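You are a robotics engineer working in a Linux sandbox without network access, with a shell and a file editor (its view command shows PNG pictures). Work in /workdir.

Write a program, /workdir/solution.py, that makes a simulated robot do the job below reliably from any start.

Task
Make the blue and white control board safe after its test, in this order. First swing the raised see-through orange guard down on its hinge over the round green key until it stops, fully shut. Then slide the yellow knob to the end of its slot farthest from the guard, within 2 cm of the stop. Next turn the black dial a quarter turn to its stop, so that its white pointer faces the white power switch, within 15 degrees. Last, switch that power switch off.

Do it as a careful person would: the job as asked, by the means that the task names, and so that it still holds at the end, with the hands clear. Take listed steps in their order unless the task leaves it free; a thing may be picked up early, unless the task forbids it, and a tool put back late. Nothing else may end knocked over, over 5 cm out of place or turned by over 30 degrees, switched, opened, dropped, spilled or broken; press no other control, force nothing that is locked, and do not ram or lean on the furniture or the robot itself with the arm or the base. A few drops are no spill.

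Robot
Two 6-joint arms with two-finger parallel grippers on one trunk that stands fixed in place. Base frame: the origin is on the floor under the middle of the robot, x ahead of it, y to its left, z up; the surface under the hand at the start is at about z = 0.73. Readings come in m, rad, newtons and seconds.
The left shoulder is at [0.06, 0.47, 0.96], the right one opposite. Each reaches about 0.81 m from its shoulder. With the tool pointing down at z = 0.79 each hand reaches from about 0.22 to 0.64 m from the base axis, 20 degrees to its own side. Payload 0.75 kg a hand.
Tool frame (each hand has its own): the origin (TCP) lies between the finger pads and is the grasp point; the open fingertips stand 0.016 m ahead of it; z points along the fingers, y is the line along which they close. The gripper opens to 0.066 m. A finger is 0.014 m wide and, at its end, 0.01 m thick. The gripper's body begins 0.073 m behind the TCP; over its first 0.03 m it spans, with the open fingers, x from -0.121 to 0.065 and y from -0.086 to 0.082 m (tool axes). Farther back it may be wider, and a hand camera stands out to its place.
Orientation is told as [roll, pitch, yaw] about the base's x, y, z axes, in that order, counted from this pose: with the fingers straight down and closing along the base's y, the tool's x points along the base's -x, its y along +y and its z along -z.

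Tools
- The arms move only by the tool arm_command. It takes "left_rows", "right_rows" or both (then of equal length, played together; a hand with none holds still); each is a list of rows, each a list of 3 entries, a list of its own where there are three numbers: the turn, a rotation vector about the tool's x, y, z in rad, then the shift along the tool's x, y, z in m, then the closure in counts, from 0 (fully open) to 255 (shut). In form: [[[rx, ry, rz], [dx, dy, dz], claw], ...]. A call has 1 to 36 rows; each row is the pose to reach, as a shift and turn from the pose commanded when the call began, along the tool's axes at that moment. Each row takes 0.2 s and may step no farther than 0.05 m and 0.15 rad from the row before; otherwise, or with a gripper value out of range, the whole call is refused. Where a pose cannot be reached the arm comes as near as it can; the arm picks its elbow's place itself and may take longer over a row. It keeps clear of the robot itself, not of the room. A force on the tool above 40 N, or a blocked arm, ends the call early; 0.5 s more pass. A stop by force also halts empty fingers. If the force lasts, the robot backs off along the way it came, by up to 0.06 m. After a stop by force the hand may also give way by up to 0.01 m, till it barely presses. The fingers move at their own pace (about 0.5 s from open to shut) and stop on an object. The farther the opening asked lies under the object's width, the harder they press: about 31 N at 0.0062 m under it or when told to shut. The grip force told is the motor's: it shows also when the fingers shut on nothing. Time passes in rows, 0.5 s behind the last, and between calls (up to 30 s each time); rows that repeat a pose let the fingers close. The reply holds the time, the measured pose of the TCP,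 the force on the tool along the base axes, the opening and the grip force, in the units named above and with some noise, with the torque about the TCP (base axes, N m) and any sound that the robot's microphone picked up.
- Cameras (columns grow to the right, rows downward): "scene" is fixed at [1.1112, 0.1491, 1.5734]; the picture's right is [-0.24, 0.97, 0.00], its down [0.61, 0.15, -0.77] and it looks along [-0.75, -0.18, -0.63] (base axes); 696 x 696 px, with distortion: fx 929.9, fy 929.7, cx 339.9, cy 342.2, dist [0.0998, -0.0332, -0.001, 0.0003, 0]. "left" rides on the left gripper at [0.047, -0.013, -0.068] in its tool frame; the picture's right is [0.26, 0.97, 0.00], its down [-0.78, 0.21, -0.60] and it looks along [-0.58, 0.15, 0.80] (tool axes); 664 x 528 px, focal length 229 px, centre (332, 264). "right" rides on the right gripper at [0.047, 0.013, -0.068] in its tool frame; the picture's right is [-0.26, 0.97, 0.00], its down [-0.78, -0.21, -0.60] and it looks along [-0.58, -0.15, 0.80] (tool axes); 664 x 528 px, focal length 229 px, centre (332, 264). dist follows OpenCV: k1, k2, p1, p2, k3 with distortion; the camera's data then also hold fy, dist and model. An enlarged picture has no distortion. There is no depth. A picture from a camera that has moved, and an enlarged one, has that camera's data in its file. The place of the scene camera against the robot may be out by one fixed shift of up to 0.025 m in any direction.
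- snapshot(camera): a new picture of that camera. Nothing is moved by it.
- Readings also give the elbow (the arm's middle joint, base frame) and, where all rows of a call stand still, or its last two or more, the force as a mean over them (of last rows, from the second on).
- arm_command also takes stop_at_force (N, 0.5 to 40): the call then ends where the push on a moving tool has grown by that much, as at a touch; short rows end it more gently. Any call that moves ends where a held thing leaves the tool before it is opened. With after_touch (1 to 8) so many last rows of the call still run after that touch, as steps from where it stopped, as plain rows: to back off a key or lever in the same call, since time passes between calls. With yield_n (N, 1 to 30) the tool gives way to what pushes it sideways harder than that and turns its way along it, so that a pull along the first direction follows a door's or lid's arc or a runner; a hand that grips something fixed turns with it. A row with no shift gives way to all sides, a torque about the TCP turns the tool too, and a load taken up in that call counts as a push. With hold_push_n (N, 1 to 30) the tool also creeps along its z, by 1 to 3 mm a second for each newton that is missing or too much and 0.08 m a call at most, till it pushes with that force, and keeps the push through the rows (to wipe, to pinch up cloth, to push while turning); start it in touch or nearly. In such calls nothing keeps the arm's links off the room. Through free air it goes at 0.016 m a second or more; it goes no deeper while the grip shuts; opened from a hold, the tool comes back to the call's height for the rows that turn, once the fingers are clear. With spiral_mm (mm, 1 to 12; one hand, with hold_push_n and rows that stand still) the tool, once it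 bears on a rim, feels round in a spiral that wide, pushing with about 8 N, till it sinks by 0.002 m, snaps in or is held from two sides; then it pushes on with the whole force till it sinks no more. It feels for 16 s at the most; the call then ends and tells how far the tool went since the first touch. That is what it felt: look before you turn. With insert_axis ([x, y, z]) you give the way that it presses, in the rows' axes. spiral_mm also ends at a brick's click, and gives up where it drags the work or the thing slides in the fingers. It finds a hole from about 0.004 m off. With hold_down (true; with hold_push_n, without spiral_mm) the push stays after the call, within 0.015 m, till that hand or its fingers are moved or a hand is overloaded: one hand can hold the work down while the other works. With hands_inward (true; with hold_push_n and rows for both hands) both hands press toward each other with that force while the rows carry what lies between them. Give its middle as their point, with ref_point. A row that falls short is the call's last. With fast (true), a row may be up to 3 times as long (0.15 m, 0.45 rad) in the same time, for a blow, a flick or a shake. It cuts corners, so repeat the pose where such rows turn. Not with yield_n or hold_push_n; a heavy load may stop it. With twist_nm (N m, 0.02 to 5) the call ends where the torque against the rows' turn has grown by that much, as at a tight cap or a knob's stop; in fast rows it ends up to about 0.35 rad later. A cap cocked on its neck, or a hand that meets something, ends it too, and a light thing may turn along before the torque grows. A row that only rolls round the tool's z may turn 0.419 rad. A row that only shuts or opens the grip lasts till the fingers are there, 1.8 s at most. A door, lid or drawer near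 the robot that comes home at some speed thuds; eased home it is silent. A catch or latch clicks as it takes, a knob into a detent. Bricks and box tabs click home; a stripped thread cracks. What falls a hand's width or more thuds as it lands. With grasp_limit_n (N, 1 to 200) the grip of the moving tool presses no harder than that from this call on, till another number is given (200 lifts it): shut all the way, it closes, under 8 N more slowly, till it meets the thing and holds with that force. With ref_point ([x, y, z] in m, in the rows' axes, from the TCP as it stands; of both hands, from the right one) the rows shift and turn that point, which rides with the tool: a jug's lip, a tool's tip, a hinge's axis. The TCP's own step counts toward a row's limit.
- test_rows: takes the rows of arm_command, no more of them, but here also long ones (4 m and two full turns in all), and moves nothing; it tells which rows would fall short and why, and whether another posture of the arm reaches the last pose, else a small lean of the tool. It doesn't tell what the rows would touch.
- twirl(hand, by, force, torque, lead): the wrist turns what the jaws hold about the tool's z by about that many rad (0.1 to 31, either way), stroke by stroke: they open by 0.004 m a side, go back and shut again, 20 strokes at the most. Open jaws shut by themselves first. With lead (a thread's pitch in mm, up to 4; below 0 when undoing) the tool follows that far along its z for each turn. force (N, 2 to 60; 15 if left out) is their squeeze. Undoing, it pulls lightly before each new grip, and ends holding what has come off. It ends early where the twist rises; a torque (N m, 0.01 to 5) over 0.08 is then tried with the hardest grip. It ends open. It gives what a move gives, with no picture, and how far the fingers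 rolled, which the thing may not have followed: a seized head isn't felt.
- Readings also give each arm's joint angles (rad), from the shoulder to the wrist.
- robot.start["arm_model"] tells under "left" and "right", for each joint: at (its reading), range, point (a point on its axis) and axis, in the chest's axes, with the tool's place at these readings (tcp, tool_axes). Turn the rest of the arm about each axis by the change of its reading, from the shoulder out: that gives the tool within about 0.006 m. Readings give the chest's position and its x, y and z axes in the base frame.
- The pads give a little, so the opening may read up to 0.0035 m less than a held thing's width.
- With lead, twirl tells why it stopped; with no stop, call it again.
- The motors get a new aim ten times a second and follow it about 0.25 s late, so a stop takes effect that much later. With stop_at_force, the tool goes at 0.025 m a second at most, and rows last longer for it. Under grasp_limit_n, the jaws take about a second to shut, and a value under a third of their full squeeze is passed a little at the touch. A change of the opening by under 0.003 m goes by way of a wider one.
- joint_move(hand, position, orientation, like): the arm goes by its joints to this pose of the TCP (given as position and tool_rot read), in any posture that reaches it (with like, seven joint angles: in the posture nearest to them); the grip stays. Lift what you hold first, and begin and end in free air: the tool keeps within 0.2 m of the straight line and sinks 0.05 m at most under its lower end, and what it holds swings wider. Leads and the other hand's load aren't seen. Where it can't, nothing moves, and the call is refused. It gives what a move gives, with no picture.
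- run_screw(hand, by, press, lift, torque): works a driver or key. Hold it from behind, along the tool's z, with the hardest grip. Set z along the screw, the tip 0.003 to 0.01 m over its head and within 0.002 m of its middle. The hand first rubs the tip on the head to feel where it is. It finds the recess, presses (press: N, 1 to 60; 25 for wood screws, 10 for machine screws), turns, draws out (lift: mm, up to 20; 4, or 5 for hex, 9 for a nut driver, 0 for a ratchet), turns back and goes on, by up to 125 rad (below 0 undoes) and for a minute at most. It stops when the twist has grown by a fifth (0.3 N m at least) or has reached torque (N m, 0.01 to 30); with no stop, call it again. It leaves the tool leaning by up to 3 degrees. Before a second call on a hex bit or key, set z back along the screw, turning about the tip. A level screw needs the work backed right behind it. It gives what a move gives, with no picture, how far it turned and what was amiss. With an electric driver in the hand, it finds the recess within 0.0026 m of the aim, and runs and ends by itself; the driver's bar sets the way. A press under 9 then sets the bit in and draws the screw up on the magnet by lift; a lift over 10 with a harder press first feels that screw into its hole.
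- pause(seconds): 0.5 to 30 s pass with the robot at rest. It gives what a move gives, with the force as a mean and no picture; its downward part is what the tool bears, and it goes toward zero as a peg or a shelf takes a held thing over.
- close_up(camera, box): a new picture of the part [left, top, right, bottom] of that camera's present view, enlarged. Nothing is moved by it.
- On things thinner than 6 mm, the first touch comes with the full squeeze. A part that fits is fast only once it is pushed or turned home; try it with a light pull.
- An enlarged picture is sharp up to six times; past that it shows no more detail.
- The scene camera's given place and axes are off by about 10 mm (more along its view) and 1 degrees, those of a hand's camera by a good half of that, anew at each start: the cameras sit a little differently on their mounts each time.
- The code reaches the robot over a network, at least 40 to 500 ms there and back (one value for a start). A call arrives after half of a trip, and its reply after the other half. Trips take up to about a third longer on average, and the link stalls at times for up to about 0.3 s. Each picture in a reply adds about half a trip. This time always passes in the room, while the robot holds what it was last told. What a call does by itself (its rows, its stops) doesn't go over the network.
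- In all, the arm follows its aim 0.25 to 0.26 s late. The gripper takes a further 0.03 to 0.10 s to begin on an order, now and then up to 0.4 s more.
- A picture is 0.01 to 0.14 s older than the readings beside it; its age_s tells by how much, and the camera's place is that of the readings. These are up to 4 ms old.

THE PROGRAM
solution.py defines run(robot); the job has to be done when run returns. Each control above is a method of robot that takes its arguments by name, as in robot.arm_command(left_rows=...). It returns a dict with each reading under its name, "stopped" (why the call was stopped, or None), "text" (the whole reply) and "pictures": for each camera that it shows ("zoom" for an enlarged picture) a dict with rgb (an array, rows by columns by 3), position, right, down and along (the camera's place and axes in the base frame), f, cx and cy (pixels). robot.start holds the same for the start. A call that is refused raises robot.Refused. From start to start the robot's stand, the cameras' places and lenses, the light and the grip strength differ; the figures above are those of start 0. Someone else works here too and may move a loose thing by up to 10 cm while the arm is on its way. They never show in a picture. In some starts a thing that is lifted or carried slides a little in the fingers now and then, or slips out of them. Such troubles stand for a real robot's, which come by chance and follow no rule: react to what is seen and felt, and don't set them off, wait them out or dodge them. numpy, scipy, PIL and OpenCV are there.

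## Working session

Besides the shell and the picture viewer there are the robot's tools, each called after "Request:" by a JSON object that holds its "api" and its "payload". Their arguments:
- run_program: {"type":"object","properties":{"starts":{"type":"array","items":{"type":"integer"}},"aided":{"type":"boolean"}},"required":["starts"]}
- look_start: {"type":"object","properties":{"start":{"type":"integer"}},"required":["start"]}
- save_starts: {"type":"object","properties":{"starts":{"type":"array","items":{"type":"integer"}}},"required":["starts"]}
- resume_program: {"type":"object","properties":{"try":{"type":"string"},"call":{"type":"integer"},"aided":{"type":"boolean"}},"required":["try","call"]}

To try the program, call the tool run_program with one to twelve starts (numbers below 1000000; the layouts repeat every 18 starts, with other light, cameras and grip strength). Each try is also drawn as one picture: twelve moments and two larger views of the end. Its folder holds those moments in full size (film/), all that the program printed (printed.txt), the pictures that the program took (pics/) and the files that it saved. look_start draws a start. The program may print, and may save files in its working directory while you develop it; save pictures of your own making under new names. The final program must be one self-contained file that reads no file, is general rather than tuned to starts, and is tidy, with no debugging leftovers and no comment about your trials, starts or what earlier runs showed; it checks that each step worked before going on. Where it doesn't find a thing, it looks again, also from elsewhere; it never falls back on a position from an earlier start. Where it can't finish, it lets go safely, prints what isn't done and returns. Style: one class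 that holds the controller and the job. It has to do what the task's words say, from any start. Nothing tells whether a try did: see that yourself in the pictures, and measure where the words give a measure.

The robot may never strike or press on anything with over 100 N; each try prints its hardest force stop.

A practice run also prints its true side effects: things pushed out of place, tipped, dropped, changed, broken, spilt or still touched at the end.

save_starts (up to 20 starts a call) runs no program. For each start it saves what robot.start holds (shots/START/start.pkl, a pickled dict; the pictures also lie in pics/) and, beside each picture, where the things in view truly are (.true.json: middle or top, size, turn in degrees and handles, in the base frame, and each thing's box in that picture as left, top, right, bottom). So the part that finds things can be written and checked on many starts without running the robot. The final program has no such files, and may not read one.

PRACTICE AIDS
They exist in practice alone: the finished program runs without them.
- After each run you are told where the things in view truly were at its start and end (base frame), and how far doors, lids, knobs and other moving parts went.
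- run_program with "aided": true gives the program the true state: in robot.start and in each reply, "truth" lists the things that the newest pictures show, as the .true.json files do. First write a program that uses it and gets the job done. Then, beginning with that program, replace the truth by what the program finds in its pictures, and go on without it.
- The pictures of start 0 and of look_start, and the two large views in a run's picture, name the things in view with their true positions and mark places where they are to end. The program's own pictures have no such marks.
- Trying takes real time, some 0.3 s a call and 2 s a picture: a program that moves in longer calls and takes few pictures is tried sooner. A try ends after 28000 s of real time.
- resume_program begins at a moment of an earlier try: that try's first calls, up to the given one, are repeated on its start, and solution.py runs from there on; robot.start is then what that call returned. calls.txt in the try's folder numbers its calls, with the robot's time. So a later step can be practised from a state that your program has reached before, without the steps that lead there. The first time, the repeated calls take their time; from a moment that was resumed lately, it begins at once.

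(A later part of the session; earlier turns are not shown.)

Request:
{"api": "run_program", "payload": {"starts": [0], "aided": true}}

```text
start 0: the program ran to its end; ended at 15 s after 15 calls; force stops 0; side effects: none; picture: runs/003_start0/film.png
truly, at the start (base frame, m): test key guard middle [0.469, -0.131, 0.8], turned to 105.0 degrees (shut 0.0, open 105.0); trial board slider middle [0.42, -0.056, 0.779], slid to 0.07 (shut 0.0, open 0.07); trial board dial middle [0.489, -0.063, 0.78], turned to 90.0 degrees (shut 0.0, open 180.0); trial board power switch middle [0.495, 0.004, 0.774], turned to 9.0 degrees (shut -9.0, open 9.0); trial board middle [0.459, -0.071, 0.753], turned -90.0 degrees; test key middle [0.428, -0.131, 0.775], slid to -0.0 (shut 0.0, open 0.003)
truly, at the end (base frame, m): test key guard middle [0.469, -0.131, 0.8], turned to 105.0 degrees (shut 0.0, open 105.0); trial board slider middle [0.42, -0.056, 0.779], slid to 0.07 (shut 0.0, open 0.07); trial board dial middle [0.489, -0.063, 0.78], turned to 90.0 degrees (shut 0.0, open 180.0); trial board power switch middle [0.495, 0.004, 0.774], turned to 9.0 degrees (shut -9.0, open 9.0); test key middle [0.428, -0.131, 0.775], slid to -0.0 (shut 0.0, open 0.003); trial board middle [0.459, -0.071, 0.753], turned -90.0 degrees
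truly, parts that move: test key guard turns from 0 (shut) to 105 (open) degrees: 105 at the start, 105 to 105 on the way, 105 at the end; trial board slider slides from 0 (shut) to 70 (open) mm: 70 at the start, 70 to 70 on the way, 70 at the end; trial board dial turns from 0 (shut) to 180 (open) degrees: 90 at the start, 90 to 90 on the way, 90 at the end; trial board power switch turns from -9 (shut) to 9 (open) degrees: 9 at the start, 9 to 9 on the way, 9 at the end; test key slides from 0 (shut) to 3 (open) mm: -0 at the start, -0 to -0 on the way, -0 at the end
target [0.28 0.28 1.02]
move {'right_position': [0.2965, -0.1942, 1.1296], 'right_tool_rot': [-0.008, 0.005, 0.0], 'right_force': [1.9, 1.6, 3.6], 'right_finger_gap': 0.066}
target [ 0.429 -0.091  0.93 ]
move {'right_position': [0.4252, -0.0903, 0.9312], 'right_tool_rot': [-0.005, 0.007, 0.001], 'right_force': [-17.8, -17.1, -2.7], 'right_finger_gap': 0.066}
snap {}
target [ 0.429 -0.091  0.93 ]
move {'right_position': [0.4297, -0.0909, 0.9307], 'right_tool_rot': [0.003, -0.002, 0.002], 'right_force': [-19.1, -17.7, -5.0], 'right_finger_gap': 0.0}
snap {}
zoom {}
target [ 0.489 -0.131  0.87 ]
move {'right_position': [0.4894, -0.1313, 0.8685], 'right_tool_rot': [-0.002, 0.003, 0.002], 'right_force': [-20.1, -15.4, -0.8], 'right_finger_gap': 0.0}
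snap {}
zoom {}
target [ 0.42  -0.071  0.83 ]
move {'right_position': [0.4254, -0.0701, 0.8334], 'right_tool_rot': [0.01, -0.011, -0.002], 'right_force': [5.1, 4.7, 5.6], 'right_finger_gap': 0.0}
snap {}
target [ 0.42  -0.071  0.83 ]
move {'right_position': [0.42, -0.071, 0.8287], 'right_tool_rot': [0.0, 0.0, -0.002], 'right_force': [3.0, 1.8, 3.9], 'right_finger_gap': 0.0659}
snap {}
zoom {}
target [ 0.42  -0.071  0.92 ]
move {'right_position': [0.4177, -0.0733, 0.8942], 'right_tool_rot': [-0.038, 0.033, -0.002], 'right_force': [-2.1, -2.5, -9.9], 'right_finger_gap': 0.0659}
```

```bash
cd /workdir; ls runs/003_start0 runs/003_start0/pics; cat > mont.py <<'E'
import sys
from PIL import Image, ImageDraw
out,cols,w=sys.argv[1],int(sys.argv[2]),int(sys.argv[3]); fs=sys.argv[4:]
h=int(w*528/664); rows=(len(fs)+cols-1)//cols
W=Image.new('RGB',(cols*w,rows*h))
for k,f in enumerate(fs):
    im=Image.open(f).convert('RGB'); s=min(w/im.width,h/im.height); im=im.resize((int(im.width*s),int(im.height*s)),Image.BICUBIC)
    ImageDraw.Draw(im).text((3,3),'/'.join(f.split('/')[-3:]),fill=(255,0,255))
    W.paste(im,((k%cols)*w,(k//cols)*h))
W.save(out)
E
python3 mont.py m.png 3 664 $(ls runs/003_start0/pics/*.png | grep -v 000_); cat runs/003_start0/pics/*zoom*.json
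```

```text
runs/003_start0:
calls.txt
film
film.png
log.pkl
pics
printed.txt
solution.py

runs/003_start0/pics:
000_left.json
000_left.png
000_right.json
000_right.png
000_scene.json
000_scene.png
004_right.json
004_right.png
006_right.json
006_right.png
007_zoom.json
007_zoom.png
009_right.json
009_right.png
010_zoom.json
010_zoom.png
013_right.json
013_right.png
015_right.json
015_right.png
016_zoom.json
016_zoom.png
{"position": [0.3815, -0.0788, 0.9984], "right": [0.2559, 0.9667, 0.004], "down": [0.7744, -0.2074, 0.5978], "along": [0.5787, -0.1499, -0.8017], "f": 1098.6, "cx": 317.6, "cy": 595.2, "age_s": 0.055}{"position": [1.1112, 0.1491, 1.5734], "right": [-0.2373, 0.9714, 0.0], "down": [0.6147, 0.1501, -0.7743], "along": [-0.7522, -0.1837, -0.6328], "f": 2411.7, "cx": 399.3, "cy": 31.5, "age_s": 0.042}{"position": [0.3721, -0.0586, 0.8962], "right": [0.2579, 0.9662, -0.0006], "down": [0.7748, -0.2064, 0.5975], "along": [0.5772, -0.1545, -0.8019], "f": 542.8, "cx": 313.0, "cy": 392.1, "age_s": 0.051}
```

View /workdir/m.png

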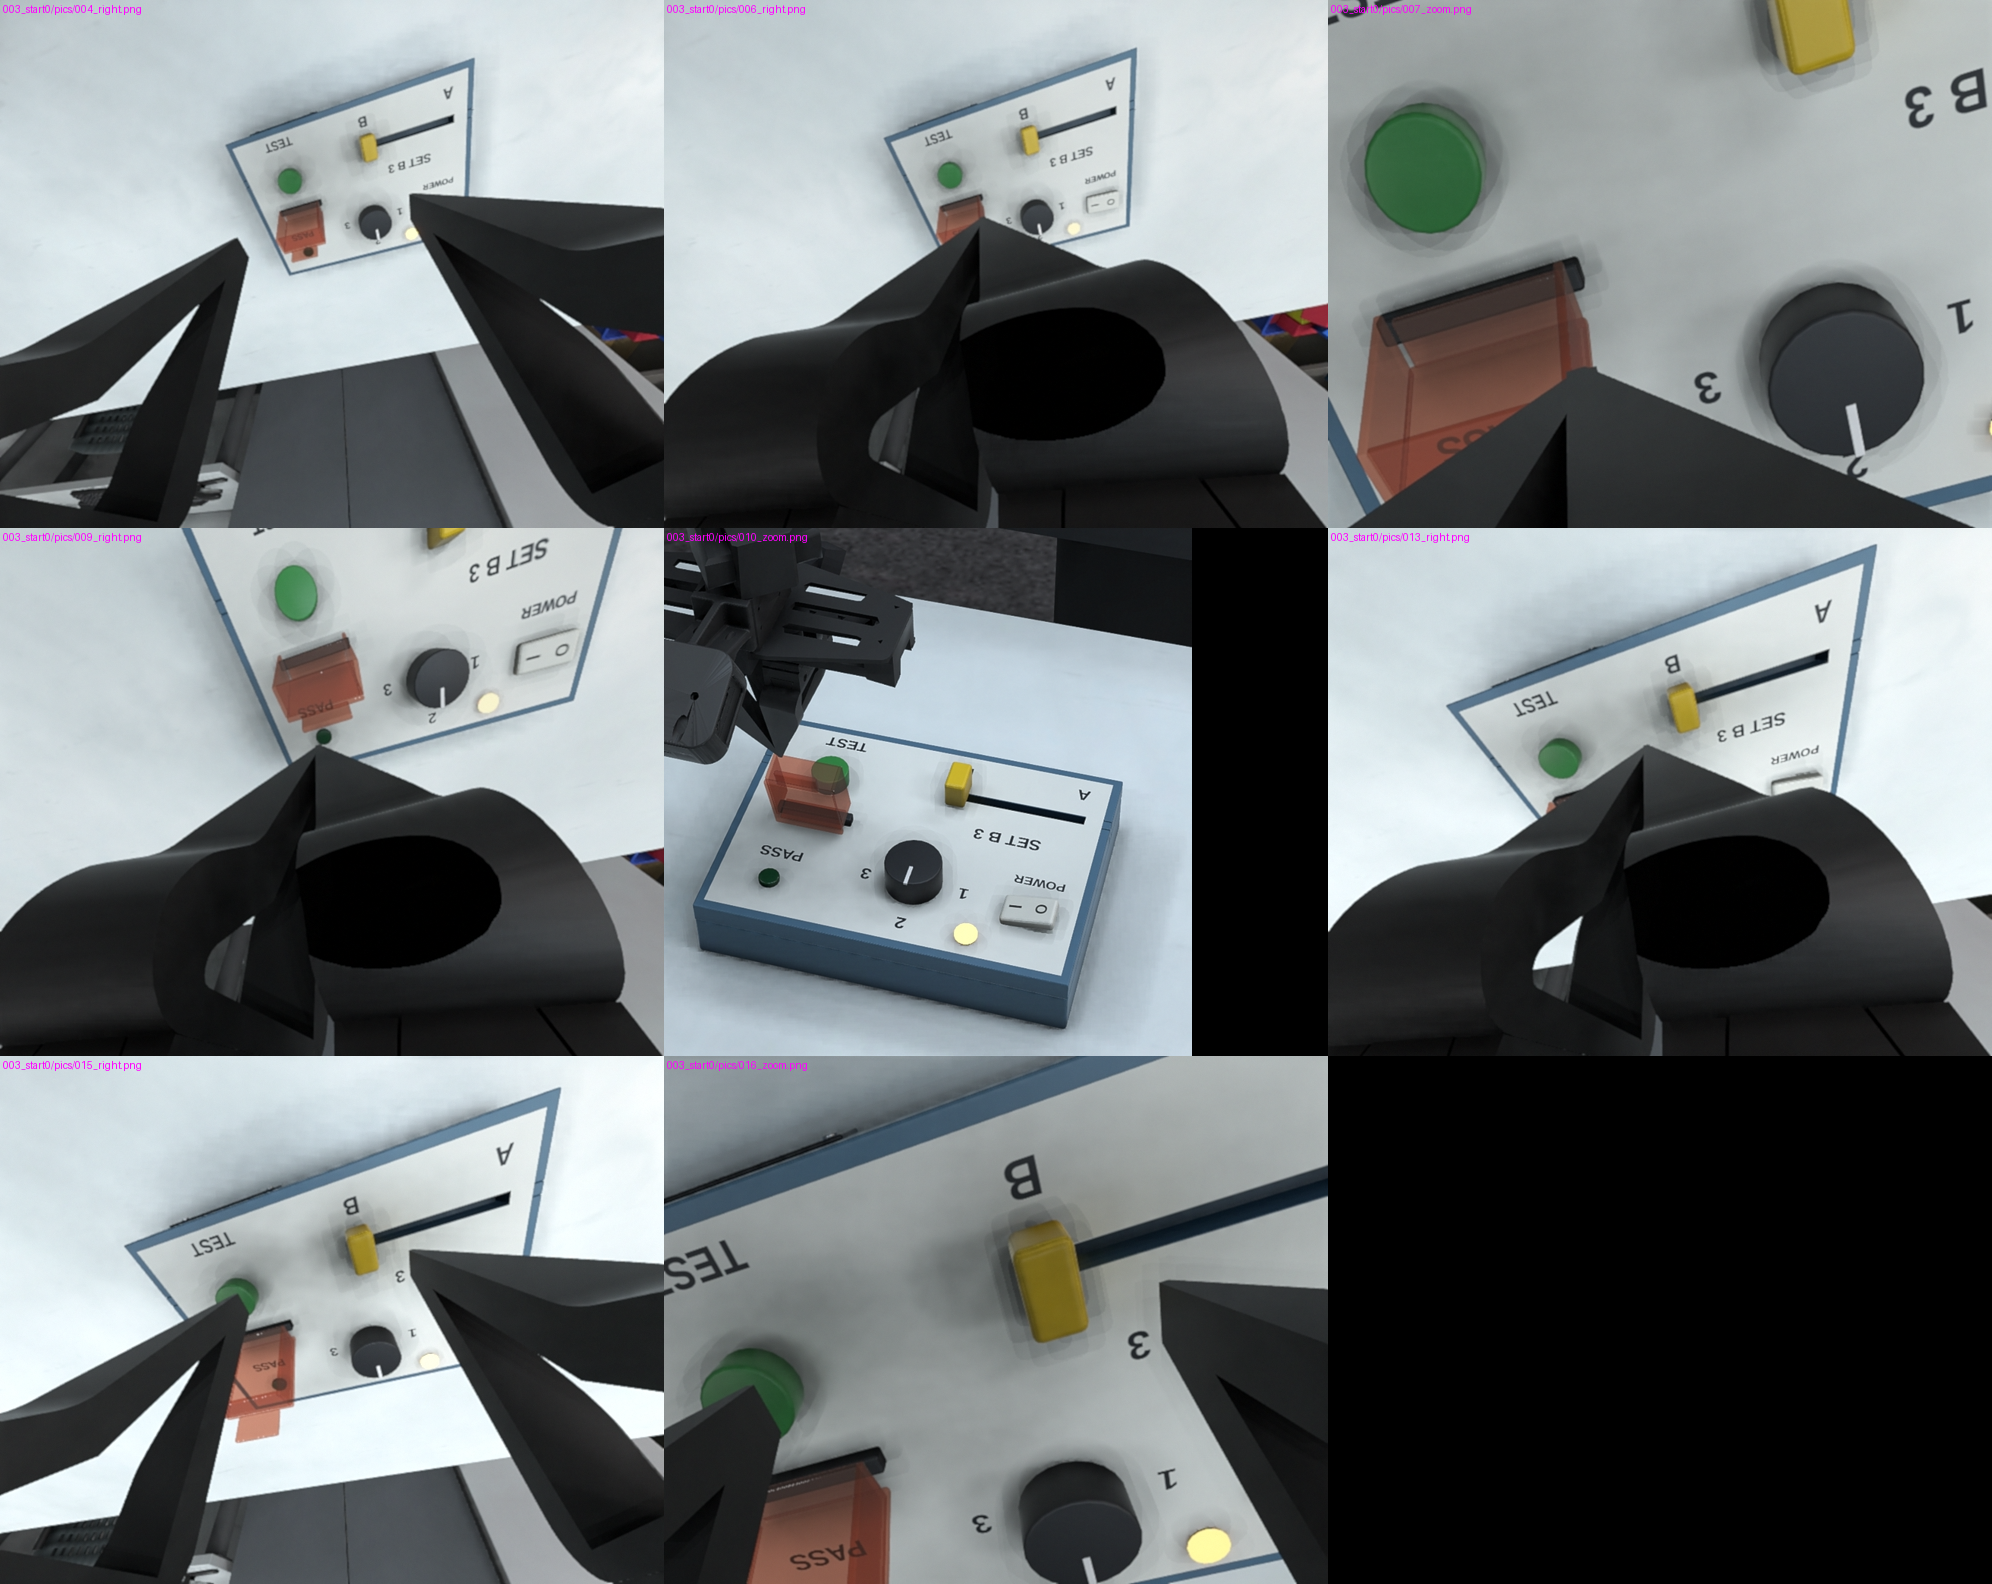

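```bash
cd /workdir; cat > geo0.py <<'E'
import numpy as np, cv2, json, pickle
from scipy.optimize import least_squares
from scipy.spatial.transform import Rotation as Rot
from scipy.ndimage import map_coordinates
L=pickle.load(open('runs/003_start0/log.pkl','rb'))
pics=[(n,list(r['pictures'].values())[0]) for n,r in L[1:] if r.get('pictures')]
p=pics[4][1]; print(p['f'],p['rgb'].shape)
cv2.imwrite('m.png',cv2.resize(p['rgb'][...,::-1],None,fx=2,fy=2,interpolation=cv2.INTER_CUBIC))
s=528/696
# outer corners of the top in the zoomed scene picture
uv=np.array([[1122-664,783-528],[1068-664,986-528],[694-664,904-528]])/s
print(uv)
E
python3 geo0.py
```

```text
2411.7 (696, 696, 3)
[[603.72727273 336.13636364]
 [532.54545455 603.72727273]
 [ 39.54545455 495.63636364]]
```

```bash
cd /workdir; cp solution.py explore1.py; cat > solution.py <<'E'
import numpy as np, pickle
from scipy.spatial.transform import Rotation as Rot
DOWN=np.diag([-1.,1,-1])
def toolR(r): return Rot.from_euler('xyz',r).as_matrix()@DOWN
def run(robot):
    log=[('start',robot.start,None)]
    st={'r':robot.start}
    cmd={h:(np.array(robot.start[h+'_position']),DOWN.copy()) for h in('left','right')}
    def rec(n,r,c=None):
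        log.append((n,r,c)); st['r']={**st['r'],**r}
        return r
    def move(h,p,R,claw,n=None,snap=True):
        p0,R0=cmd[h]
        d=R0.T@(np.array(p)-p0); w=Rot.from_matrix(R0.T@R).as_rotvec()
        n=n or int(max(np.linalg.norm(d)/0.025,np.linalg.norm(w)/0.1))+1
        rows=[[list(w*k/n),list(d*k/n),claw] for k in range(1,n+1)]
        rows+= [rows[-1]]*2
        r=rec('move',robot.arm_command(**{h+'_rows':rows}),(h,np.array(p),R))
        cmd[h]=(np.array(p),R)
        e=Rot.from_matrix(toolR(r[h+'_tool_rot'])@R.T).as_rotvec()
        print(h,np.round(p,3),'err mm',np.round((np.array(r[h+'_position'])-p)*1000,1),'deg',np.round(np.degrees(e),1),'F',r[h+'_force'],r['stopped'])
        if snap: rec('snap',robot.snapshot(camera=h),h)
    T={t['name']:t for t in robot.start['truth']} if isinstance(robot.start['truth'],list) else {t['name']:t for t in robot.start['truth']['things']}
    c=np.array(T['trial board']['centre']); c[2]=0.77
    b=T['trial board']['box']
    rec('zoom',robot.close_up(camera='scene',box=[max(b[0]-5,0),max(b[1]-5,0),min(b[2]+5,696),min(b[3]+5,696)]),'scene')
    Rz=lambda a: Rot.from_euler('z',a,degrees=True).as_matrix()@DOWN
    move('left',[0.28,0.28,1.02],DOWN,0,snap=False)
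    move('right',c+[-0.02,-0.03,0.17],DOWN,0)
    rec('zoom',robot.close_up(camera='right',box=[190,30,520,300]),'right')
    move('right',c+[0.0,-0.03,0.10],DOWN,0)
    for d in [[0,0,.09],[0,0,.08],[0,0,.09],[0,0,.10],[0,0,.11],[0,0,.12],[0,0,.10],[0,0.01,.10],[0,0.02,.10],[0,0.01,.10],[0,0,.10],[-0.01,0,.10],[-0.02,0,.10],[-0.01,0,.10],[0,0,.10]]:
        move('right',c+[0,-0.03,0]+d,DOWN,0)
    rec('pause',robot.pause(seconds=3)); print(st['r']['right_position'])
    move('right',c+[0.0,-0.02,0.10],Rz(-45),0)
    move('right',c+[0.0,-0.02,0.10],Rz(45),0)
    move('right',c+[0.0,-0.02,0.10],Rz(90),0)
    move('right',c+[0.0,-0.02,0.10],Rz(0),128)
    move('right',c+[0.0,-0.02,0.10],Rz(0),200)
    move('right',c+[0.0,-0.02,0.10],Rz(0),255)
    move('right',[0.28,-0.28,1.02],DOWN,0,snap=False)
    move('left',c+[-0.02,0.06,0.17],DOWN,0)
    move('left',c+[0.0,0.08,0.10],DOWN,0)
    move('left',c+[0.0,0.08,0.05],DOWN,0)
    move('left',c+[0.0,0.08,0.05],DOWN,255)
    rec('zoom',robot.close_up(camera='left',box=[270,150,400,260]),'left')
    move('left',c+[0.0,0.08,0.15],DOWN,0)
    rec('zoom',robot.close_up(camera='left',box=[190,130,500,330]),'left')
    pickle.dump(log,open('log.pkl','wb'))
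E
```

```text
(no output)
```

Request:
{"api": "run_program", "payload": {"starts": [1,8], "aided": true}}

```text
start 1: the program crashed; ended at 0 s after 0 calls; force stops 0; side effects: none; picture: runs/004_start1/film.png
truly, at the start (base frame, m): test key guard middle [0.369, -0.081, 0.8], turned to 105.0 degrees (shut 0.0, open 105.0); trial board slider middle [0.32, -0.006, 0.779], slid to 0.07 (shut 0.0, open 0.07); trial board dial middle [0.389, -0.013, 0.78], turned to 90.0 degrees (shut 0.0, open 180.0); trial board power switch middle [0.395, 0.054, 0.774], turned to 9.0 degrees (shut -9.0, open 9.0); test key middle [0.328, -0.081, 0.775], slid to -0.0 (shut 0.0, open 0.003); trial board middle [0.359, -0.021, 0.753], turned -90.0 degrees
truly, at the end (base frame, m): test key guard middle [0.369, -0.081, 0.8], turned to 105.0 degrees (shut 0.0, open 105.0); trial board slider middle [0.32, -0.006, 0.779], slid to 0.07 (shut 0.0, open 0.07); trial board dial middle [0.389, -0.013, 0.78], turned to 90.0 degrees (shut 0.0, open 180.0); trial board power switch middle [0.395, 0.054, 0.774], turned to 9.0 degrees (shut -9.0, open 9.0); test key middle [0.328, -0.081, 0.775], slid to -0.0 (shut 0.0, open 0.003); trial board middle [0.359, -0.021, 0.753], turned -90.0 degrees
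truly, parts that move: test key guard turns from 0 (shut) to 105 (open) degrees: 105 at the start, 105 to 105 on the way, 105 at the end; trial board slider slides from 0 (shut) to 70 (open) mm: 70 at the start, 70 to 70 on the way, 70 at the end; trial board dial turns from 0 (shut) to 180 (open) degrees: 90 at the start, 90 to 90 on the way, 90 at the end; trial board power switch turns from -9 (shut) to 9 (open) degrees: 9 at the start, 9 to 9 on the way, 9 at the end; test key slides from 0 (shut) to 3 (open) mm: -0 at the start, -0 to -0 on the way, -0 at the end
Traceback (most recent call last):
  File "solution.py", line 25, in run
    b=T['trial board']['box']
      ~~~~~~~~~~~~~~~~^^^^^^^
KeyError: 'box'

start 8: the program crashed; ended at 0 s after 0 calls; force stops 0; side effects: none; picture: runs/004_start8/film.png
truly, at the start (base frame, m): test key guard middle [0.419, -0.081, 0.8], turned to 105.0 degrees (shut 0.0, open 105.0); trial board slider middle [0.37, -0.006, 0.779], slid to 0.07 (shut 0.0, open 0.07); trial board dial middle [0.439, -0.013, 0.78], turned to 90.0 degrees (shut 0.0, open 180.0); trial board power switch middle [0.445, 0.054, 0.774], turned to 9.0 degrees (shut -9.0, open 9.0); test key middle [0.378, -0.081, 0.775], slid to -0.0 (shut 0.0, open 0.003); trial board middle [0.409, -0.021, 0.753], turned -90.0 degrees
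truly, at the end (base frame, m): test key guard middle [0.419, -0.081, 0.8], turned to 105.0 degrees (shut 0.0, open 105.0); trial board slider middle [0.37, -0.006, 0.779], slid to 0.07 (shut 0.0, open 0.07); trial board dial middle [0.439, -0.013, 0.78], turned to 90.0 degrees (shut 0.0, open 180.0); trial board power switch middle [0.445, 0.054, 0.774], turned to 9.0 degrees (shut -9.0, open 9.0); test key middle [0.378, -0.081, 0.775], slid to -0.0 (shut 0.0, open 0.003); trial board middle [0.409, -0.021, 0.753], turned -90.0 degrees
truly, parts that move: test key guard turns from 0 (shut) to 105 (open) degrees: 105 at the start, 105 to 105 on the way, 105 at the end; trial board slider slides from 0 (shut) to 70 (open) mm: 70 at the start, 70 to 70 on the way, 70 at the end; trial board dial turns from 0 (shut) to 180 (open) degrees: 90 at the start, 90 to 90 on the way, 90 at the end; trial board power switch turns from -9 (shut) to 9 (open) degrees: 9 at the start, 9 to 9 on the way, 9 at the end; test key slides from 0 (shut) to 3 (open) mm: -0 at the start, -0 to -0 on the way, -0 at the end
Traceback (most recent call last):
  File "solution.py", line 25, in run
    b=T['trial board']['box']
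      ~~~~~~~~~~~~~~~~^^^^^^^
KeyError: 'box'
```

```bash
cd /workdir; python3 - <<'E'
s=open('solution.py').read()
s=s.replace("    b=T['trial board']['box']\n","""    P=robot.start['pictures']['scene']; v=c-P['position']; z=v@P['along']
    u0,v0,hw=P['cx']+P['f']*(v@P['right'])/z,P['cy']+P['f']*(v@P['down'])/z,0.135*P['f']/z
    b=[int(u0-hw),int(v0-hw),int(u0+hw),int(v0+hw)]
""")
open('solution.py','w').write(s)
E
```

```text
(no output)
```

Request:
{"api": "run_program", "payload": {"starts": [1,8], "aided": true}}

```text
start 1: the program ran to its end; ended at 59 s after 63 calls; force stops 0; side effects: none; picture: runs/005_start1/film.png
truly, at the start (base frame, m): test key guard middle [0.369, -0.081, 0.8], turned to 105.0 degrees (shut 0.0, open 105.0); trial board slider middle [0.32, -0.006, 0.779], slid to 0.07 (shut 0.0, open 0.07); trial board dial middle [0.389, -0.013, 0.78], turned to 90.0 degrees (shut 0.0, open 180.0); trial board power switch middle [0.395, 0.054, 0.774], turned to 9.0 degrees (shut -9.0, open 9.0); test key middle [0.328, -0.081, 0.775], slid to -0.0 (shut 0.0, open 0.003); trial board middle [0.359, -0.021, 0.753], turned -90.0 degrees
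truly, at the end (base frame, m): test key guard middle [0.369, -0.081, 0.8], turned to 105.0 degrees (shut 0.0, open 105.0); trial board slider middle [0.32, -0.006, 0.779], slid to 0.07 (shut 0.0, open 0.07); trial board dial middle [0.389, -0.013, 0.78], turned to 90.0 degrees (shut 0.0, open 180.0); trial board power switch middle [0.395, 0.054, 0.774], turned to 9.0 degrees (shut -9.0, open 9.0); trial board middle [0.359, -0.021, 0.753], turned -90.0 degrees; test key middle [0.328, -0.081, 0.775], slid to -0.0 (shut 0.0, open 0.003)
truly, parts that move: test key guard turns from 0 (shut) to 105 (open) degrees: 105 at the start, 105 to 105 on the way, 105 at the end; trial board slider slides from 0 (shut) to 70 (open) mm: 70 at the start, 70 to 70 on the way, 70 at the end; trial board dial turns from 0 (shut) to 180 (open) degrees: 90 at the start, 90 to 90 on the way, 90 at the end; trial board power switch turns from -9 (shut) to 9 (open) degrees: 9 at the start, 9 to 9 on the way, 9 at the end; test key slides from 0 (shut) to 3 (open) mm: -0 at the start, -0 to -0 on the way, -0 at the end
 0.86 ] err mm [-2.7 -2.8 -4.1] deg [-0.9  0.7 -0.1] F [-8.9, -11.4, -2.2] None
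right [ 0.359 -0.051  0.87 ] err mm [ -3.5  -3.9 -11. ] deg [-1.6  1.1 -0.1] F [-7.5, -9.2, -5.7] None
right [ 0.359 -0.051  0.88 ] err mm [ -3.9  -4.6 -16.4] deg [-2.1  1.5 -0.1] F [-4.3, -5.1, -7.9] None
right [ 0.359 -0.051  0.89 ] err mm [ -4.2  -5.2 -20.2] deg [-2.4  1.7 -0. ] F [-1.5, -1.3, -7.7] None
right [ 0.359 -0.051  0.87 ] err mm [-1.7 -1.7 -5. ] deg [-1.1  0.8 -0.1] F [8.4, 12.8, 2.4] None
right [ 0.359 -0.041  0.87 ] err mm [-0.6 -4.   1.2] deg [-0.5  0.4  0. ] F [-13.2, -19.4, -1.9] None
right [ 0.359 -0.031  0.87 ] err mm [-0.4 -4.1  0.8] deg [-0.5  0.4  0. ] F [-13.6, -19.9, -1.6] None
right [ 0.359 -0.041  0.87 ] err mm [ -2.8  -1.5 -10. ] deg [-1.5  1.1  0. ] F [10.9, 16.9, 0.0] None
right [ 0.359 -0.051  0.87 ] err mm [ -3.6  -2.4 -14.9] deg [-2.   1.5 -0.1] F [13.7, 21.2, -2.2] None
right [ 0.349 -0.051  0.87 ] err mm [ -0.6  -4.6 -15.5] deg [-2.1  1.5  0. ] F [15.5, 20.8, -1.6] None
right [ 0.339 -0.051  0.87 ] err mm [ -0.6  -4.6 -14.1] deg [-2.   1.4 -0.1] F [13.7, 19.1, -2.4] None
right [ 0.349 -0.051  0.87 ] err mm [-4.  -3.8 -8.9] deg [-1.5  1.   0. ] F [-8.1, -9.0, -5.2] None
right [ 0.359 -0.051  0.87 ] err mm [-3.2 -1.8  0.9] deg [-0.5  0.4 -0.1] F [-13.0, -17.7, -2.1] None
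[0.3566, -0.0527, 0.8714]
right [ 0.359 -0.041  0.87 ] err mm [-0.7 -3.5  1.3] deg [-0.5  0.2  0.1] F [-13.2, -18.2, -0.8] None
right [ 0.359 -0.041  0.87 ] err mm [-0.5 -3.1  1.8] deg [-0.4  0.2 -0.4] F [-5.6, -10.8, -0.8] None
right [ 0.359 -0.041  0.87 ] err mm [-0.9 -2.8  1.6] deg [-0.4  0.2 -0.1] F [-3.6, -3.7, 2.3] None
right [ 0.359 -0.041  0.87 ] err mm [-1.1 -2.3  1.2] deg [-0.4  0.3  0.2] F [-0.4, -0.2, 3.4] None
right [ 0.359 -0.041  0.87 ] err mm [-1.2 -2.3  1. ] deg [-0.4  0.4  0.1] F [-1.4, -4.0, 1.9] None
right [ 0.359 -0.041  0.87 ] err mm [-0.6 -2.6  1. ] deg [-0.5  0.2  0.2] F [-7.8, -13.1, -0.7] None
right [ 0.28 -0.28  1.02] err mm [ 2.   2.4 -0.2] deg [-0.5  0.7 -0.1] F [10.6, 9.8, 1.5] None
left [0.339 0.039 0.94 ] err mm [-0.8  2.4  1.5] deg [ 0.5  0.3 -0.1] F [-11.4, 18.6, -4.3] None
left [0.359 0.059 0.87 ] err mm [-1.7 -0.9  6. ] deg [ 0.2  0.1 -0.1] F [2.1, -4.1, 5.9] None
left [0.359 0.059 0.82 ] err mm [-1.1 -0.6  6.8] deg [ 0.2  0.1 -0.1] F [1.2, -4.0, 5.8] None
left [0.359 0.059 0.82 ] err mm [-1.2  0.3  4. ] deg [ 0.2 -0.  -0.1] F [2.3, -5.4, 4.8] None
left [0.359 0.059 0.92 ] err mm [ -2.6   2.7 -18.3] deg [2.2 1.6 0. ] F [-1.4, 0.2, -7.7] None

start 8: the program ran to its end; ended at 70 s after 63 calls; force stops 0; side effects: none; picture: runs/005_start8/film.png
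truly, at the start (base frame, m): test key guard middle [0.419, -0.081, 0.8], turned to 105.0 degrees (shut 0.0, open 105.0); trial board slider middle [0.37, -0.006, 0.779], slid to 0.07 (shut 0.0, open 0.07); trial board dial middle [0.439, -0.013, 0.78], turned to 90.0 degrees (shut 0.0, open 180.0); trial board power switch middle [0.445, 0.054, 0.774], turned to 9.0 degrees (shut -9.0, open 9.0); test key middle [0.378, -0.081, 0.775], slid to -0.0 (shut 0.0, open 0.003); trial board middle [0.409, -0.021, 0.753], turned -90.0 degrees
truly, at the end (base frame, m): test key guard middle [0.419, -0.081, 0.8], turned to 105.0 degrees (shut 0.0, open 105.0); trial board slider middle [0.37, -0.006, 0.779], slid to 0.07 (shut 0.0, open 0.07); trial board dial middle [0.439, -0.013, 0.78], turned to 90.0 degrees (shut 0.0, open 180.0); trial board power switch middle [0.445, 0.054, 0.774], turned to 9.0 degrees (shut -9.0, open 9.0); trial board middle [0.409, -0.021, 0.753], turned -90.0 degrees; test key middle [0.378, -0.081, 0.775], slid to -0.0 (shut 0.0, open 0.003)
truly, parts that move: test key guard turns from 0 (shut) to 105 (open) degrees: 105 at the start, 105 to 105 on the way, 105 at the end; trial board slider slides from 0 (shut) to 70 (open) mm: 70 at the start, 70 to 70 on the way, 70 at the end; trial board dial turns from 0 (shut) to 180 (open) degrees: 90 at the start, 90 to 90 on the way, 90 at the end; trial board power switch turns from -9 (shut) to 9 (open) degrees: 9 at the start, 9 to 9 on the way, 9 at the end; test key slides from 0 (shut) to 3 (open) mm: -0 at the start, -0 to -0 on the way, -0 at the end
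051  0.86 ] err mm [-2.6 -1.1 -4.2] deg [-0.6  0.7  0. ] F [-4.5, -5.4, -1.5] None
right [ 0.409 -0.051  0.87 ] err mm [ -4.   -2.6 -10. ] deg [-1.2  1.1  0. ] F [-8.0, -9.9, -4.5] None
right [ 0.409 -0.051  0.88 ] err mm [ -4.6  -3.5 -16.2] deg [-1.6  1.5  0. ] F [-4.8, -5.4, -6.0] None
right [ 0.409 -0.051  0.89 ] err mm [ -4.5  -3.9 -19.3] deg [-1.9  1.8 -0.1] F [1.6, 1.3, -6.7] None
right [ 0.409 -0.051  0.87 ] err mm [-2.  -0.9 -5.1] deg [-0.7  0.8  0. ] F [8.4, 10.9, 1.5] None
right [ 0.409 -0.041  0.87 ] err mm [-1.5 -2.   2.2] deg [-0.3  0.4  0.1] F [-16.1, -20.0, -1.4] None
right [ 0.409 -0.031  0.87 ] err mm [-1.4 -2.3  2. ] deg [-0.3  0.4  0.1] F [-16.3, -20.9, -1.3] None
right [ 0.409 -0.041  0.87 ] err mm [ -4.8  -1.3 -15. ] deg [-1.7  1.5  0.1] F [16.1, 21.4, -0.9] None
right [ 0.409 -0.051  0.87 ] err mm [ -4.3  -1.9 -17.4] deg [-1.9  1.7  0. ] F [17.3, 22.9, -2.7] None
right [ 0.399 -0.051  0.87 ] err mm [ -1.8  -3.8 -17.4] deg [-1.9  1.7  0.1] F [17.2, 20.8, -2.2] None
right [ 0.389 -0.051  0.87 ] err mm [ -1.2  -3.7 -16. ] deg [-1.8  1.6  0.1] F [16.3, 20.6, -2.2] None
right [ 0.399 -0.051  0.87 ] err mm [-3.5 -1.9 -6.2] deg [-1.   1.   0.1] F [-9.5, -10.3, -3.0] None
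right [ 0.409 -0.051  0.87 ] err mm [-2.3 -0.9  2.9] deg [-0.3  0.4  0. ] F [-15.3, -17.6, -1.2] None
[0.4072, -0.0516, 0.8731]
right [ 0.409 -0.041  0.87 ] err mm [-0.2 -2.   2.4] deg [-0.3  0.5  0.1] F [-16.3, -20.1, -1.9] None
right [ 0.409 -0.041  0.87 ] err mm [-0.9 -0.8  2. ] deg [-0.3  0.5 -0.4] F [-7.0, -8.0, 1.1] None
right [ 0.409 -0.041  0.87 ] err mm [-0.7 -0.3  2.3] deg [-0.3  0.5 -0.2] F [-5.6, -7.0, 1.6] None
right [ 0.409 -0.041  0.87 ] err mm [-0.7 -0.6  0.5] deg [-0.4  0.5  0.3] F [-11.0, -12.0, -0.5] None
right [ 0.409 -0.041  0.87 ] err mm [-0.7 -0.6  0.6] deg [-0.4  0.5  0. ] F [-9.5, -12.3, -0.5] None
right [ 0.409 -0.041  0.87 ] err mm [-0.7 -0.6  0.6] deg [-0.4  0.5  0. ] F [-10.1, -12.7, -1.2] None
right [ 0.28 -0.28  1.02] err mm [ 2.8  1.7 -1.6] deg [-0.6  0.8  0. ] F [9.8, 9.3, 2.4] None
left [0.389 0.039 0.94 ] err mm [0.4 1.8 1.6] deg [ 0.2  0.7 -0. ] F [-15.7, 21.3, -6.0] None
left [0.409 0.059 0.87 ] err mm [-1.3 -0.5  3.9] deg [0.  0.5 0. ] F [3.6, -5.0, 4.7] None
left [0.409 0.059 0.82 ] err mm [-2.   0.7  4.7] deg [0.  0.5 0. ] F [2.2, -4.5, 4.8] None
left [0.409 0.059 0.82 ] err mm [-3.   2.2  0.4] deg [ 0.3  0.7 -0. ] F [4.0, -4.8, 2.7] None
left [0.409 0.059 0.92 ] err mm [ -3.7   3.  -19.2] deg [ 1.7  1.8 -0. ] F [-2.7, 3.4, -8.0] None
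```

```bash
cd /workdir; cat > kin.py <<'E'
import numpy as np
from scipy.spatial.transform import Rotation as Rot
DOWN=np.diag([-1.,1,-1])
def toolR(r): return Rot.from_euler('xyz',r).as_matrix()@DOWN
class Kin:
    def __init__(s,start,h):
        m=start['arm_model'][h]; s.idx=[i for i,a in enumerate(m['axis']) if np.linalg.norm(a)>0.5]
        s.at=np.array(m['at'])[s.idx]; s.ax=np.array(m['axis'])[s.idx]; s.ax/=np.linalg.norm(s.ax,axis=1)[:,None]
        c=np.array(start['chest position'])
        s.pt=np.array(m['point'])[s.idx]+c; s.tcp=np.array(m['tcp'])+c
        s.R0=Rot.from_matrix(np.array(m['tool_axes']).T).as_matrix()
    def fk(s,q):
        R=np.eye(3); t=np.zeros(3); A=[];P=[]
        for a,p,d in zip(s.ax,s.pt,q-s.at):
            A.append(R@a); P.append(R@p+t)
            Rj=Rot.from_rotvec(a*d).as_matrix(); t=t+R@(p-Rj@p); R=R@Rj
        x=R@s.tcp+t; A=np.array(A)
        return x,R@s.R0,np.vstack([np.cross(A,x-np.array(P)).T,A.T])
    def ik(s,p,R,q):
        q=np.array(q,float)
        for _ in range(30):
            x,Rx,J=s.fk(q); e=np.r_[p-x,Rot.from_matrix(R@Rx.T).as_rotvec()]
            q+=np.linalg.solve(J.T@J+1e-7*np.eye(6),J.T@e)
            if np.abs(e).max()<1e-6: break
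        return q
E
cat > id1.py <<'E'
import pickle,sys
from kin import *
np.set_printoptions(linewidth=200,suppress=True,precision=1)
for d in sys.argv[1:]:
    L=pickle.load(open(d+'/log.pkl','rb')); S=L[0][1]; K={h:Kin(S,h) for h in('left','right')}
    prev={h:K[h].at for h in K}
    for n,r,c in L[1:]:
        if n!='move': continue
        h,p,R=c; k=K[h]; q=np.array(r[h+'_joint angles'])[k.idx]
        x,Rx,J=k.fk(q); qc=k.ik(p,R,q)
        tau=J.T@np.r_[r[h+'_mean force'],r[h+'_torque']]
        print(h[0],'fk',(x-r[h+'_position'])*1000,'dq',(qc-prev[h])*1000,'q-qc',(q-qc)*1000,'tau',tau,'el %.2f'%q[2]); prev[h]=qc
E
python3 id1.py runs/005_start1 runs/005_start8
```

```text
l fk [ 0.2 -0.3 -0.3] dq [ -29.5 -482.6  522.5    0.7  -52.3  -28.2] q-qc [  1.9  20.2 -18.2  -0.5  11.9   0.8] tau [ 0.4 -0.3 -3.9  0.3 -2.9  0. ] el 1.92
r fk [ 0.6 -0.3  0.5] dq [ -64.   324.8  -89.4    0.1 -249.   -64.9] q-qc [ 0.4 -4.  -1.1 -0.6 23.2  1.3] tau [0.5 2.3 6.4 0.1 4.6 0. ] el 1.18
r fk [-0.1  0.1 -0.3] dq [ -32.3  105.3   56.     0.  -161.2  -32.5] q-qc [  1.8  -6.3 -10.1   1.4  18.4   2.8] tau [ 0.4 -3.  -2.8  0.1 -0.7  0. ] el 1.22
r fk [-0.2  0.1 -0.4] dq [ -0.   12.1  13.2   0.  -25.3  -0. ] q-qc [ 1.8 -6.4 -8.3  1.4 18.7  2.8] tau [ 0.2 -3.2 -2.8  0.1 -0.6  0. ] el 1.24
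r fk [ 0.5 -0.4 -0.2] dq [ -0.   12.9  11.8   0.  -24.8  -0. ] q-qc [-0.2 -7.3 -7.1  1.4 17.5  2.8] tau [ 0.2 -3.2 -2.9  0.1 -0.6 -0. ] el 1.25
r fk [ 0.2 -0.5 -0.1] dq [  0.  -12.9 -11.8  -0.   24.8   0. ] q-qc [-0.2  5.6  4.7  1.4 10.7  2.8] tau [ 0.4  2.5  5.   0.1  2.7 -0. ] el 1.25
r fk [ 0.1 -0.6  0. ] dq [  0.  -12.1 -13.2  -0.   25.3   0. ] q-qc [-0.2 17.7  6.9  1.4  9.4  2.8] tau [0.2 3.5 4.5 0.  1.9 0. ] el 1.24
r fk [ 0.3 -0.2  0. ] dq [  0.  -11.3 -14.6  -0.   25.9   0. ] q-qc [-0.2 29.1  5.5  1.4  9.5  2.8] tau [0.4 4.1 3.5 0.1 0.8 0. ] el 1.22
r fk [ 0.3 -0.1 -0.3] dq [  0.  -10.5 -16.   -0.   26.4   0. ] q-qc [-0.2 36.5  6.5  1.4  9.   2.8] tau [0.2 4.4 2.9 0.1 0.  0. ] el 1.21
r fk [ 0.1 -0.3 -0.5] dq [ -0.   21.8  30.6   0.  -52.3  -0. ] q-qc [-0.2 14.7 -7.1  1.4 16.4  0.8] tau [ 0.2 -2.  -4.6  0.1 -2.6  0. ] el 1.23
r fk [ 0.2 -0.1 -0.1] dq [ 11.1  30.1 -54.6   0.   24.5  11.1] q-qc [-4.3 -7.4  9.5  1.4  7.9 -5.3] tau [-0.4  2.5  6.5 -0.2  4.1 -0.1] el 1.19
r fk [-0.   0.1  0.3] dq [ 10.8  31.8 -58.1   0.   26.3  10.8] q-qc [-4.1 -7.2  9.6  1.4  7.7 -3.1] tau [-0.2  2.8  6.9 -0.2  4.4 -0.1] el 1.13
r fk [-0.   0.3  0.5] dq [-10.8 -31.8  58.1  -0.  -26.3 -10.8] q-qc [  2.7  24.6 -11.5   1.4  17.9   1.7] tau [ 0.3 -1.9 -5.3  0.1 -3.3  0. ] el 1.17
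r fk [-0.  -0.7 -0.5] dq [-11.1 -30.1  54.6  -0.  -24.5 -11.1] q-qc [  1.8  35.7 -10.1   1.4  20.4   2.8] tau [ 0.4 -0.9 -6.4  0.1 -4.6 -0. ] el 1.22
r fk [-0.1  0.2  0.3] dq [ 16.  -20.5  36.8   0.  -16.4  16. ] q-qc [ -4.2  36.2 -10.9   1.4  18.7  -4.2] tau [-0.5 -1.  -6.4 -0.2 -4.5 -0. ] el 1.26
r fk [-0.  -0.  -0.3] dq [ 16.4 -19.5  34.9   0.  -15.4  16.3] q-qc [-4.6 33.7 -8.8  1.3 18.1 -3.5] tau [-0.3 -0.7 -6.1 -0.2 -4.3 -0. ] el 1.29
r fk [-0.  -0.  -0.2] dq [-16.4  19.5 -34.9  -0.   15.4 -16.3] q-qc [ 1.8 14.2  7.1  1.4  9.7  2.8] tau [0.4 3.2 4.2 0.1 1.6 0. ] el 1.28
r fk [ 0.1 -0.6  0.4] dq [-16.   20.5 -36.8  -0.   16.4 -16. ] q-qc [ 1.8 -6.3  6.9  1.4 11.4  2.8] tau [0.3 2.4 6.3 0.1 3.8 0.1] el 1.24
r fk [-0.3 -0.3 -0.2] dq [ 11.1  30.  -54.3   0.1  23.7 796.5] q-qc [-2.4 -7.3  9.3 -0.8  8.6 -2.7] tau [-0.2  2.4  6.5 -0.   4.1 -0. ] el 1.19
r fk [0.4 0.  0.8] dq [    0.      0.3    -0.5    -0.7     1.2 -1570.6] q-qc [-2.4 -7.5  4.8 -2.1  9.5  5.9] tau [-0.2 -0.2  1.8  0.1  1.5  0. ] el 1.18
r fk [-0.3  0.2 -0.1] dq [   0.1    0.1   -0.1   -0.6   -0.1 -785.1] q-qc [-0.4 -5.6  4.9 -1.5  9.6  0. ] tau [-0.  -0.4  1.2 -0.1  1.3  0. ] el 1.18
r fk [-0.6  0.1  0.3] dq [  -0.1   -0.2    0.4    1.2   -0.4 1570.4] q-qc [-0.3 -5.4  4.5  1.4  9.9 -5.3] tau [ 0.1 -1.1 -0.5 -0.1  0.4 -0.1] el 1.18
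r fk [-0.5  0.1  0.5] dq [0. 0. 0. 0. 0. 0.] q-qc [-0.3 -5.4  4.5  1.4  9.9 -5.3] tau [ 0.2 -0.6  0.3  0.   0.6  0. ] el 1.18
r fk [-0.5 -0.2 -0.5] dq [ 0. -0.  0.  0.  0. -0.] q-qc [-0.3 -3.4  4.5 -2.6  9.9 -3.3] tau [-0.1  0.7  3.   0.   1.9 -0. ] el 1.18
r fk [ 0.3 -0.3 -0.3] dq [-249.6 -897.1  762.3   -0.2  135.  -249.5] q-qc [ -0.7  19.7 -17.8   1.5  11.9   2.2] tau [ 0.4 -0.4 -4.7  0.2 -3.2  0. ] el 1.92
l fk [ 0.2  0.  -0.2] dq [ 284.1  801.5 -831.3    0.1   29.6  284.1] q-qc [-1.3 -1.3 -2.  -0.7 14.4 -2.3] tau [-0.2  2.2  5.6 -0.   3.5 -0. ] el 1.11
l fk [-0.3  0.2 -0.5] dq [ -54.5   42.2  166.    -0.  -208.1  -54.6] q-qc [  4.2  -3.5 -13.   -0.7  23.5   3.3] tau [ 0.3 -2.8 -2.2  0.2 -0.3  0.1] el 1.26
l fk [-0.2  0.6 -0.6] dq [   0.    70.2   51.7    0.  -121.9   -0.1] q-qc [ 2.2 -7.7 -8.6 -0.7 23.4  1.4] tau [ 0.4 -2.6 -2.2  0.2 -0.3  0.1] el 1.32
l fk [-0.  -0.3 -0.7] dq [ 0.  0. -0. -0.  0.  0.] q-qc [ 2.2 -5.7 -1.6 -0.7 10.4  1.4] tau [ 0.2 -2.6 -2.4  0.1 -0.5  0. ] el 1.32
l fk [0.5 0.2 0.2] dq [  -0.  -120.  -137.    -0.   257.     0.2] q-qc [ 0.2 37.3 -2.6 -0.6 12.4  0.2] tau [ 0.3  3.7  2.2  0.2 -0.3  0. ] el 1.19
l fk [-0.1  0.3  0.1] dq [-329.1 -389.1  701.7   -2.8 -325.1 -329.6] q-qc [ -1.8  15.2 -10.7   4.5  21.1  -1.9] tau [ 0.2 -0.  -3.9  0.1 -2.1  0. ] el 1.93
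r fk [ 0.4 -0.2  0.4] dq [  14.5  461.7 -429.    -2.3  -44.    15.5] q-qc [-3.  -4.7  0.   2.4 13.4 -3.2] tau [-0.2  2.7  6.1 -0.1  4.4 -0.1] el 0.96
r fk [-0.5 -0.3 -0.2] dq [ -28.8  101.4   51.3    0.  -152.7  -28.9] q-qc [  3.8  -3.1 -14.3   2.3  20.1   2.7] tau [ 0.3 -2.7 -1.9  0.2 -0.3  0.1] el 0.99
r fk [-0.6  0.3 -0. ] dq [  0.   10.   15.6   0.  -25.6  -0. ] q-qc [  3.8  -6.  -10.9   2.3  17.7   0.7] tau [ 0.1 -3.1 -2.3  0.1 -0.4  0. ] el 1.01
r fk [0.1 0.  0.4] dq [  0.   10.9  13.9   0.  -24.8  -0. ] q-qc [  1.8  -6.  -10.8   2.3  17.5   0.7] tau [ 0.2 -2.3 -1.2  0.1  0.2  0. ] el 1.03
r fk [-0.5 -0.3  0. ] dq [ -0.  -10.9 -13.9  -0.   24.8   0. ] q-qc [1.8 5.  5.1 2.3 5.7 0.7] tau [ 0.2  0.7  1.5  0.   0.8 -0. ] el 1.03
r fk [0.1 0.2 0.5] dq [ -0.  -10.  -15.6  -0.   25.6   0. ] q-qc [ 1.8 14.9  4.7  2.3  8.1  0.7] tau [-0.2  3.2  4.3 -0.1  2.2  0. ] el 1.01
r fk [-0.4 -0.2 -0.3] dq [ -0.   -9.  -17.3  -0.   26.3   0. ] q-qc [ 1.8 23.9 12.   2.4  3.8  0.7] tau [-0.1  3.6  3.2 -0.   1.   0. ] el 1.00
r fk [-0.6 -0.   0.2] dq [ -0.   -7.9 -19.2  -0.   27.1   0. ] q-qc [ 1.8 29.9 10.2  2.4  6.7  0.7] tau [ 0.   3.6  1.8 -0.  -0.3  0. ] el 0.98
r fk [-0.6  0.1  0.2] dq [  0.   16.9  36.5   0.  -53.4  -0. ] q-qc [ 1.8 12.9 -7.3  2.3 15.1  0.7] tau [ 0.2 -1.8 -4.1  0.1 -2.7 -0. ] el 1.00
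r fk [-0.   0.2  0.8] dq [ 11.6  35.2 -65.7   0.   30.5  11.6] q-qc [-0.7 -8.2  5.4  2.3  8.6 -3.9] tau [-0.4  2.5  6.3 -0.2  4.6 -0. ] el 0.95
r fk [ 0.  -0.5 -0.3] dq [ 11.2  38.5 -72.4   0.   34.   11.3] q-qc [-2.  -7.7  8.8  2.3  7.7 -4.2] tau [-0.5  2.8  6.4 -0.2  4.8 -0. ] el 0.88
r fk [0.2 0.  0.6] dq [-11.2 -38.5  72.4  -0.  -34.  -11.3] q-qc [ 4.3 30.8 -8.6  2.3 15.6  3.1] tau [ 0.2 -1.8 -5.6  0.1 -4.3  0. ] el 0.94
r fk [-0.5  0.1 -0.5] dq [-11.6 -35.2  65.7  -0.  -30.5 -11.6] q-qc [ 3.8 37.9 -9.3  2.3 16.1  2.7] tau [ 0.4 -1.6 -6.6  0.2 -5.2  0.1] el 1.00
r fk [-0.3 -0.1  0. ] dq [ 14.3 -27.2  50.4   0.  -23.2  14.2] q-qc [-2.4 37.1 -8.7  2.3 15.4 -4.5] tau [-0.5 -1.1 -6.4 -0.2 -5.  -0.1] el 1.05
r fk [-0.1  0.2  0.8] dq [ 14.6 -25.5  47.    0.  -21.5  14.6] q-qc [ -3.   35.6 -12.7   2.3  17.9  -5.1] tau [-0.3 -1.  -6.3 -0.1 -4.9 -0. ] el 1.09
r fk [ 0.  -0.4  0.4] dq [-14.6  25.5 -47.   -0.   21.5 -14.6] q-qc [ 1.6 10.1  1.3  2.3 13.4  0.5] tau [0.1 3.1 4.3 0.  2.2 0. ] el 1.06
r fk [-0.4 -0.   0.5] dq [-14.3  27.2 -50.4  -0.   23.2 -14.2] q-qc [ 1.8 -6.1 -0.3  2.3 15.1  0.7] tau [0.2 2.6 6.3 0.1 4.4 0. ] el 1.01
r fk [0.2 0.4 0.8] dq [ 11.5  34.7 -64.8   0.3  29.6 796.9] q-qc [-2.7 -0.8 -9.4  2.1 18.6 -5.2] tau [-0.2  2.7  6.5 -0.1  4.7 -0. ] el 0.94
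r fk [ 0.1 -0.   0.4] dq [    0.2     0.6    -1.2    -0.8     1.4 -1570.4] q-qc [-0.9  0.6 -9.2  2.9 17.2  4.2] tau [-0.2  0.4  2.5 -0.1  2.2  0. ] el 0.93
r fk [ 0.1 -0.2 -0.1] dq [   0.2   -0.2    0.3   -0.6   -0.4 -785.1] q-qc [ -1.1   3.7 -14.5   3.5  20.6   2.4] tau [-0.   0.1  2.1  0.1  2.1  0. ] el 0.93
r fk [-0.2 -0.5  0.3] dq [  -0.3   -0.     0.1    1.2   -0.  1570.3] q-qc [-0.7  3.8 -9.6  2.3 17.6 -6.9] tau [ 0.   1.5  3.8 -0.   2.7 -0. ] el 0.93
r fk [ 0.1 -0.1  0.8] dq [-0. -0.  0. -0. -0. -0.] q-qc [ -0.7   3.8 -11.6   2.3  17.6  -1.9] tau [-0.   1.5  3.9  0.   2.9 -0. ] el 0.93
r fk [-0.2 -0.4 -0.3] dq [-0.  0. -0.  0.  0. -0.] q-qc [ -0.7   5.8 -11.6   2.3  18.6  -1.9] tau [-0.   1.6  3.9 -0.   2.8  0. ] el 0.93
r fk [-0.2  0.  -0. ] dq [ -175.4 -1023.    995.5    -0.1    27.7  -175.4] q-qc [ -2.3  21.8 -16.1   1.5  11.   -1.5] tau [ 0.2 -0.1 -4.1  0.1 -3.   0. ] el 1.92
l fk [-0.   0.4 -0.5] dq [  206.6   933.  -1064.3     0.1   131.1   206.7] q-qc [ -5.4   4.2 -11.3   6.4  19.   -4.7] tau [-0.2  2.9  5.9 -0.1  4.2 -0. ] el 0.86
l fk [0.1 0.4 0.3] dq [ -52.    28.3  184.    -0.  -212.3  -52.1] q-qc [ -0.4  -2.1 -10.3   6.4  18.3  -1.5] tau [ 0.1 -2.9 -2.4  0.  -0.5  0. ] el 1.05
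l fk [ 0.2 -0.1  0.2] dq [   0.    61.2   59.2    0.  -120.4   -0.1] q-qc [-0.4 -9.3  0.5  6.4 13.7 -1.4] tau [ 0.2 -2.7 -2.3  0.1 -0.5  0. ] el 1.12
l fk [ 0.1 -0.3  0.1] dq [-0.  0. -0.  0.  0. -0.] q-qc [-0.4 -5.3  8.5  6.4  7.7 -1.4] tau [-0.  -1.1  0.   0.1  0.8  0. ] el 1.13
l fk [0.1 0.2 0.1] dq [  -0.   -98.5 -160.2   -0.   258.7    0.2] q-qc [-0.4 28.2 13.7  4.4  1.  -1.6] tau [-0.3  3.9  2.3  0.  -0.1  0. ] el 0.97
```

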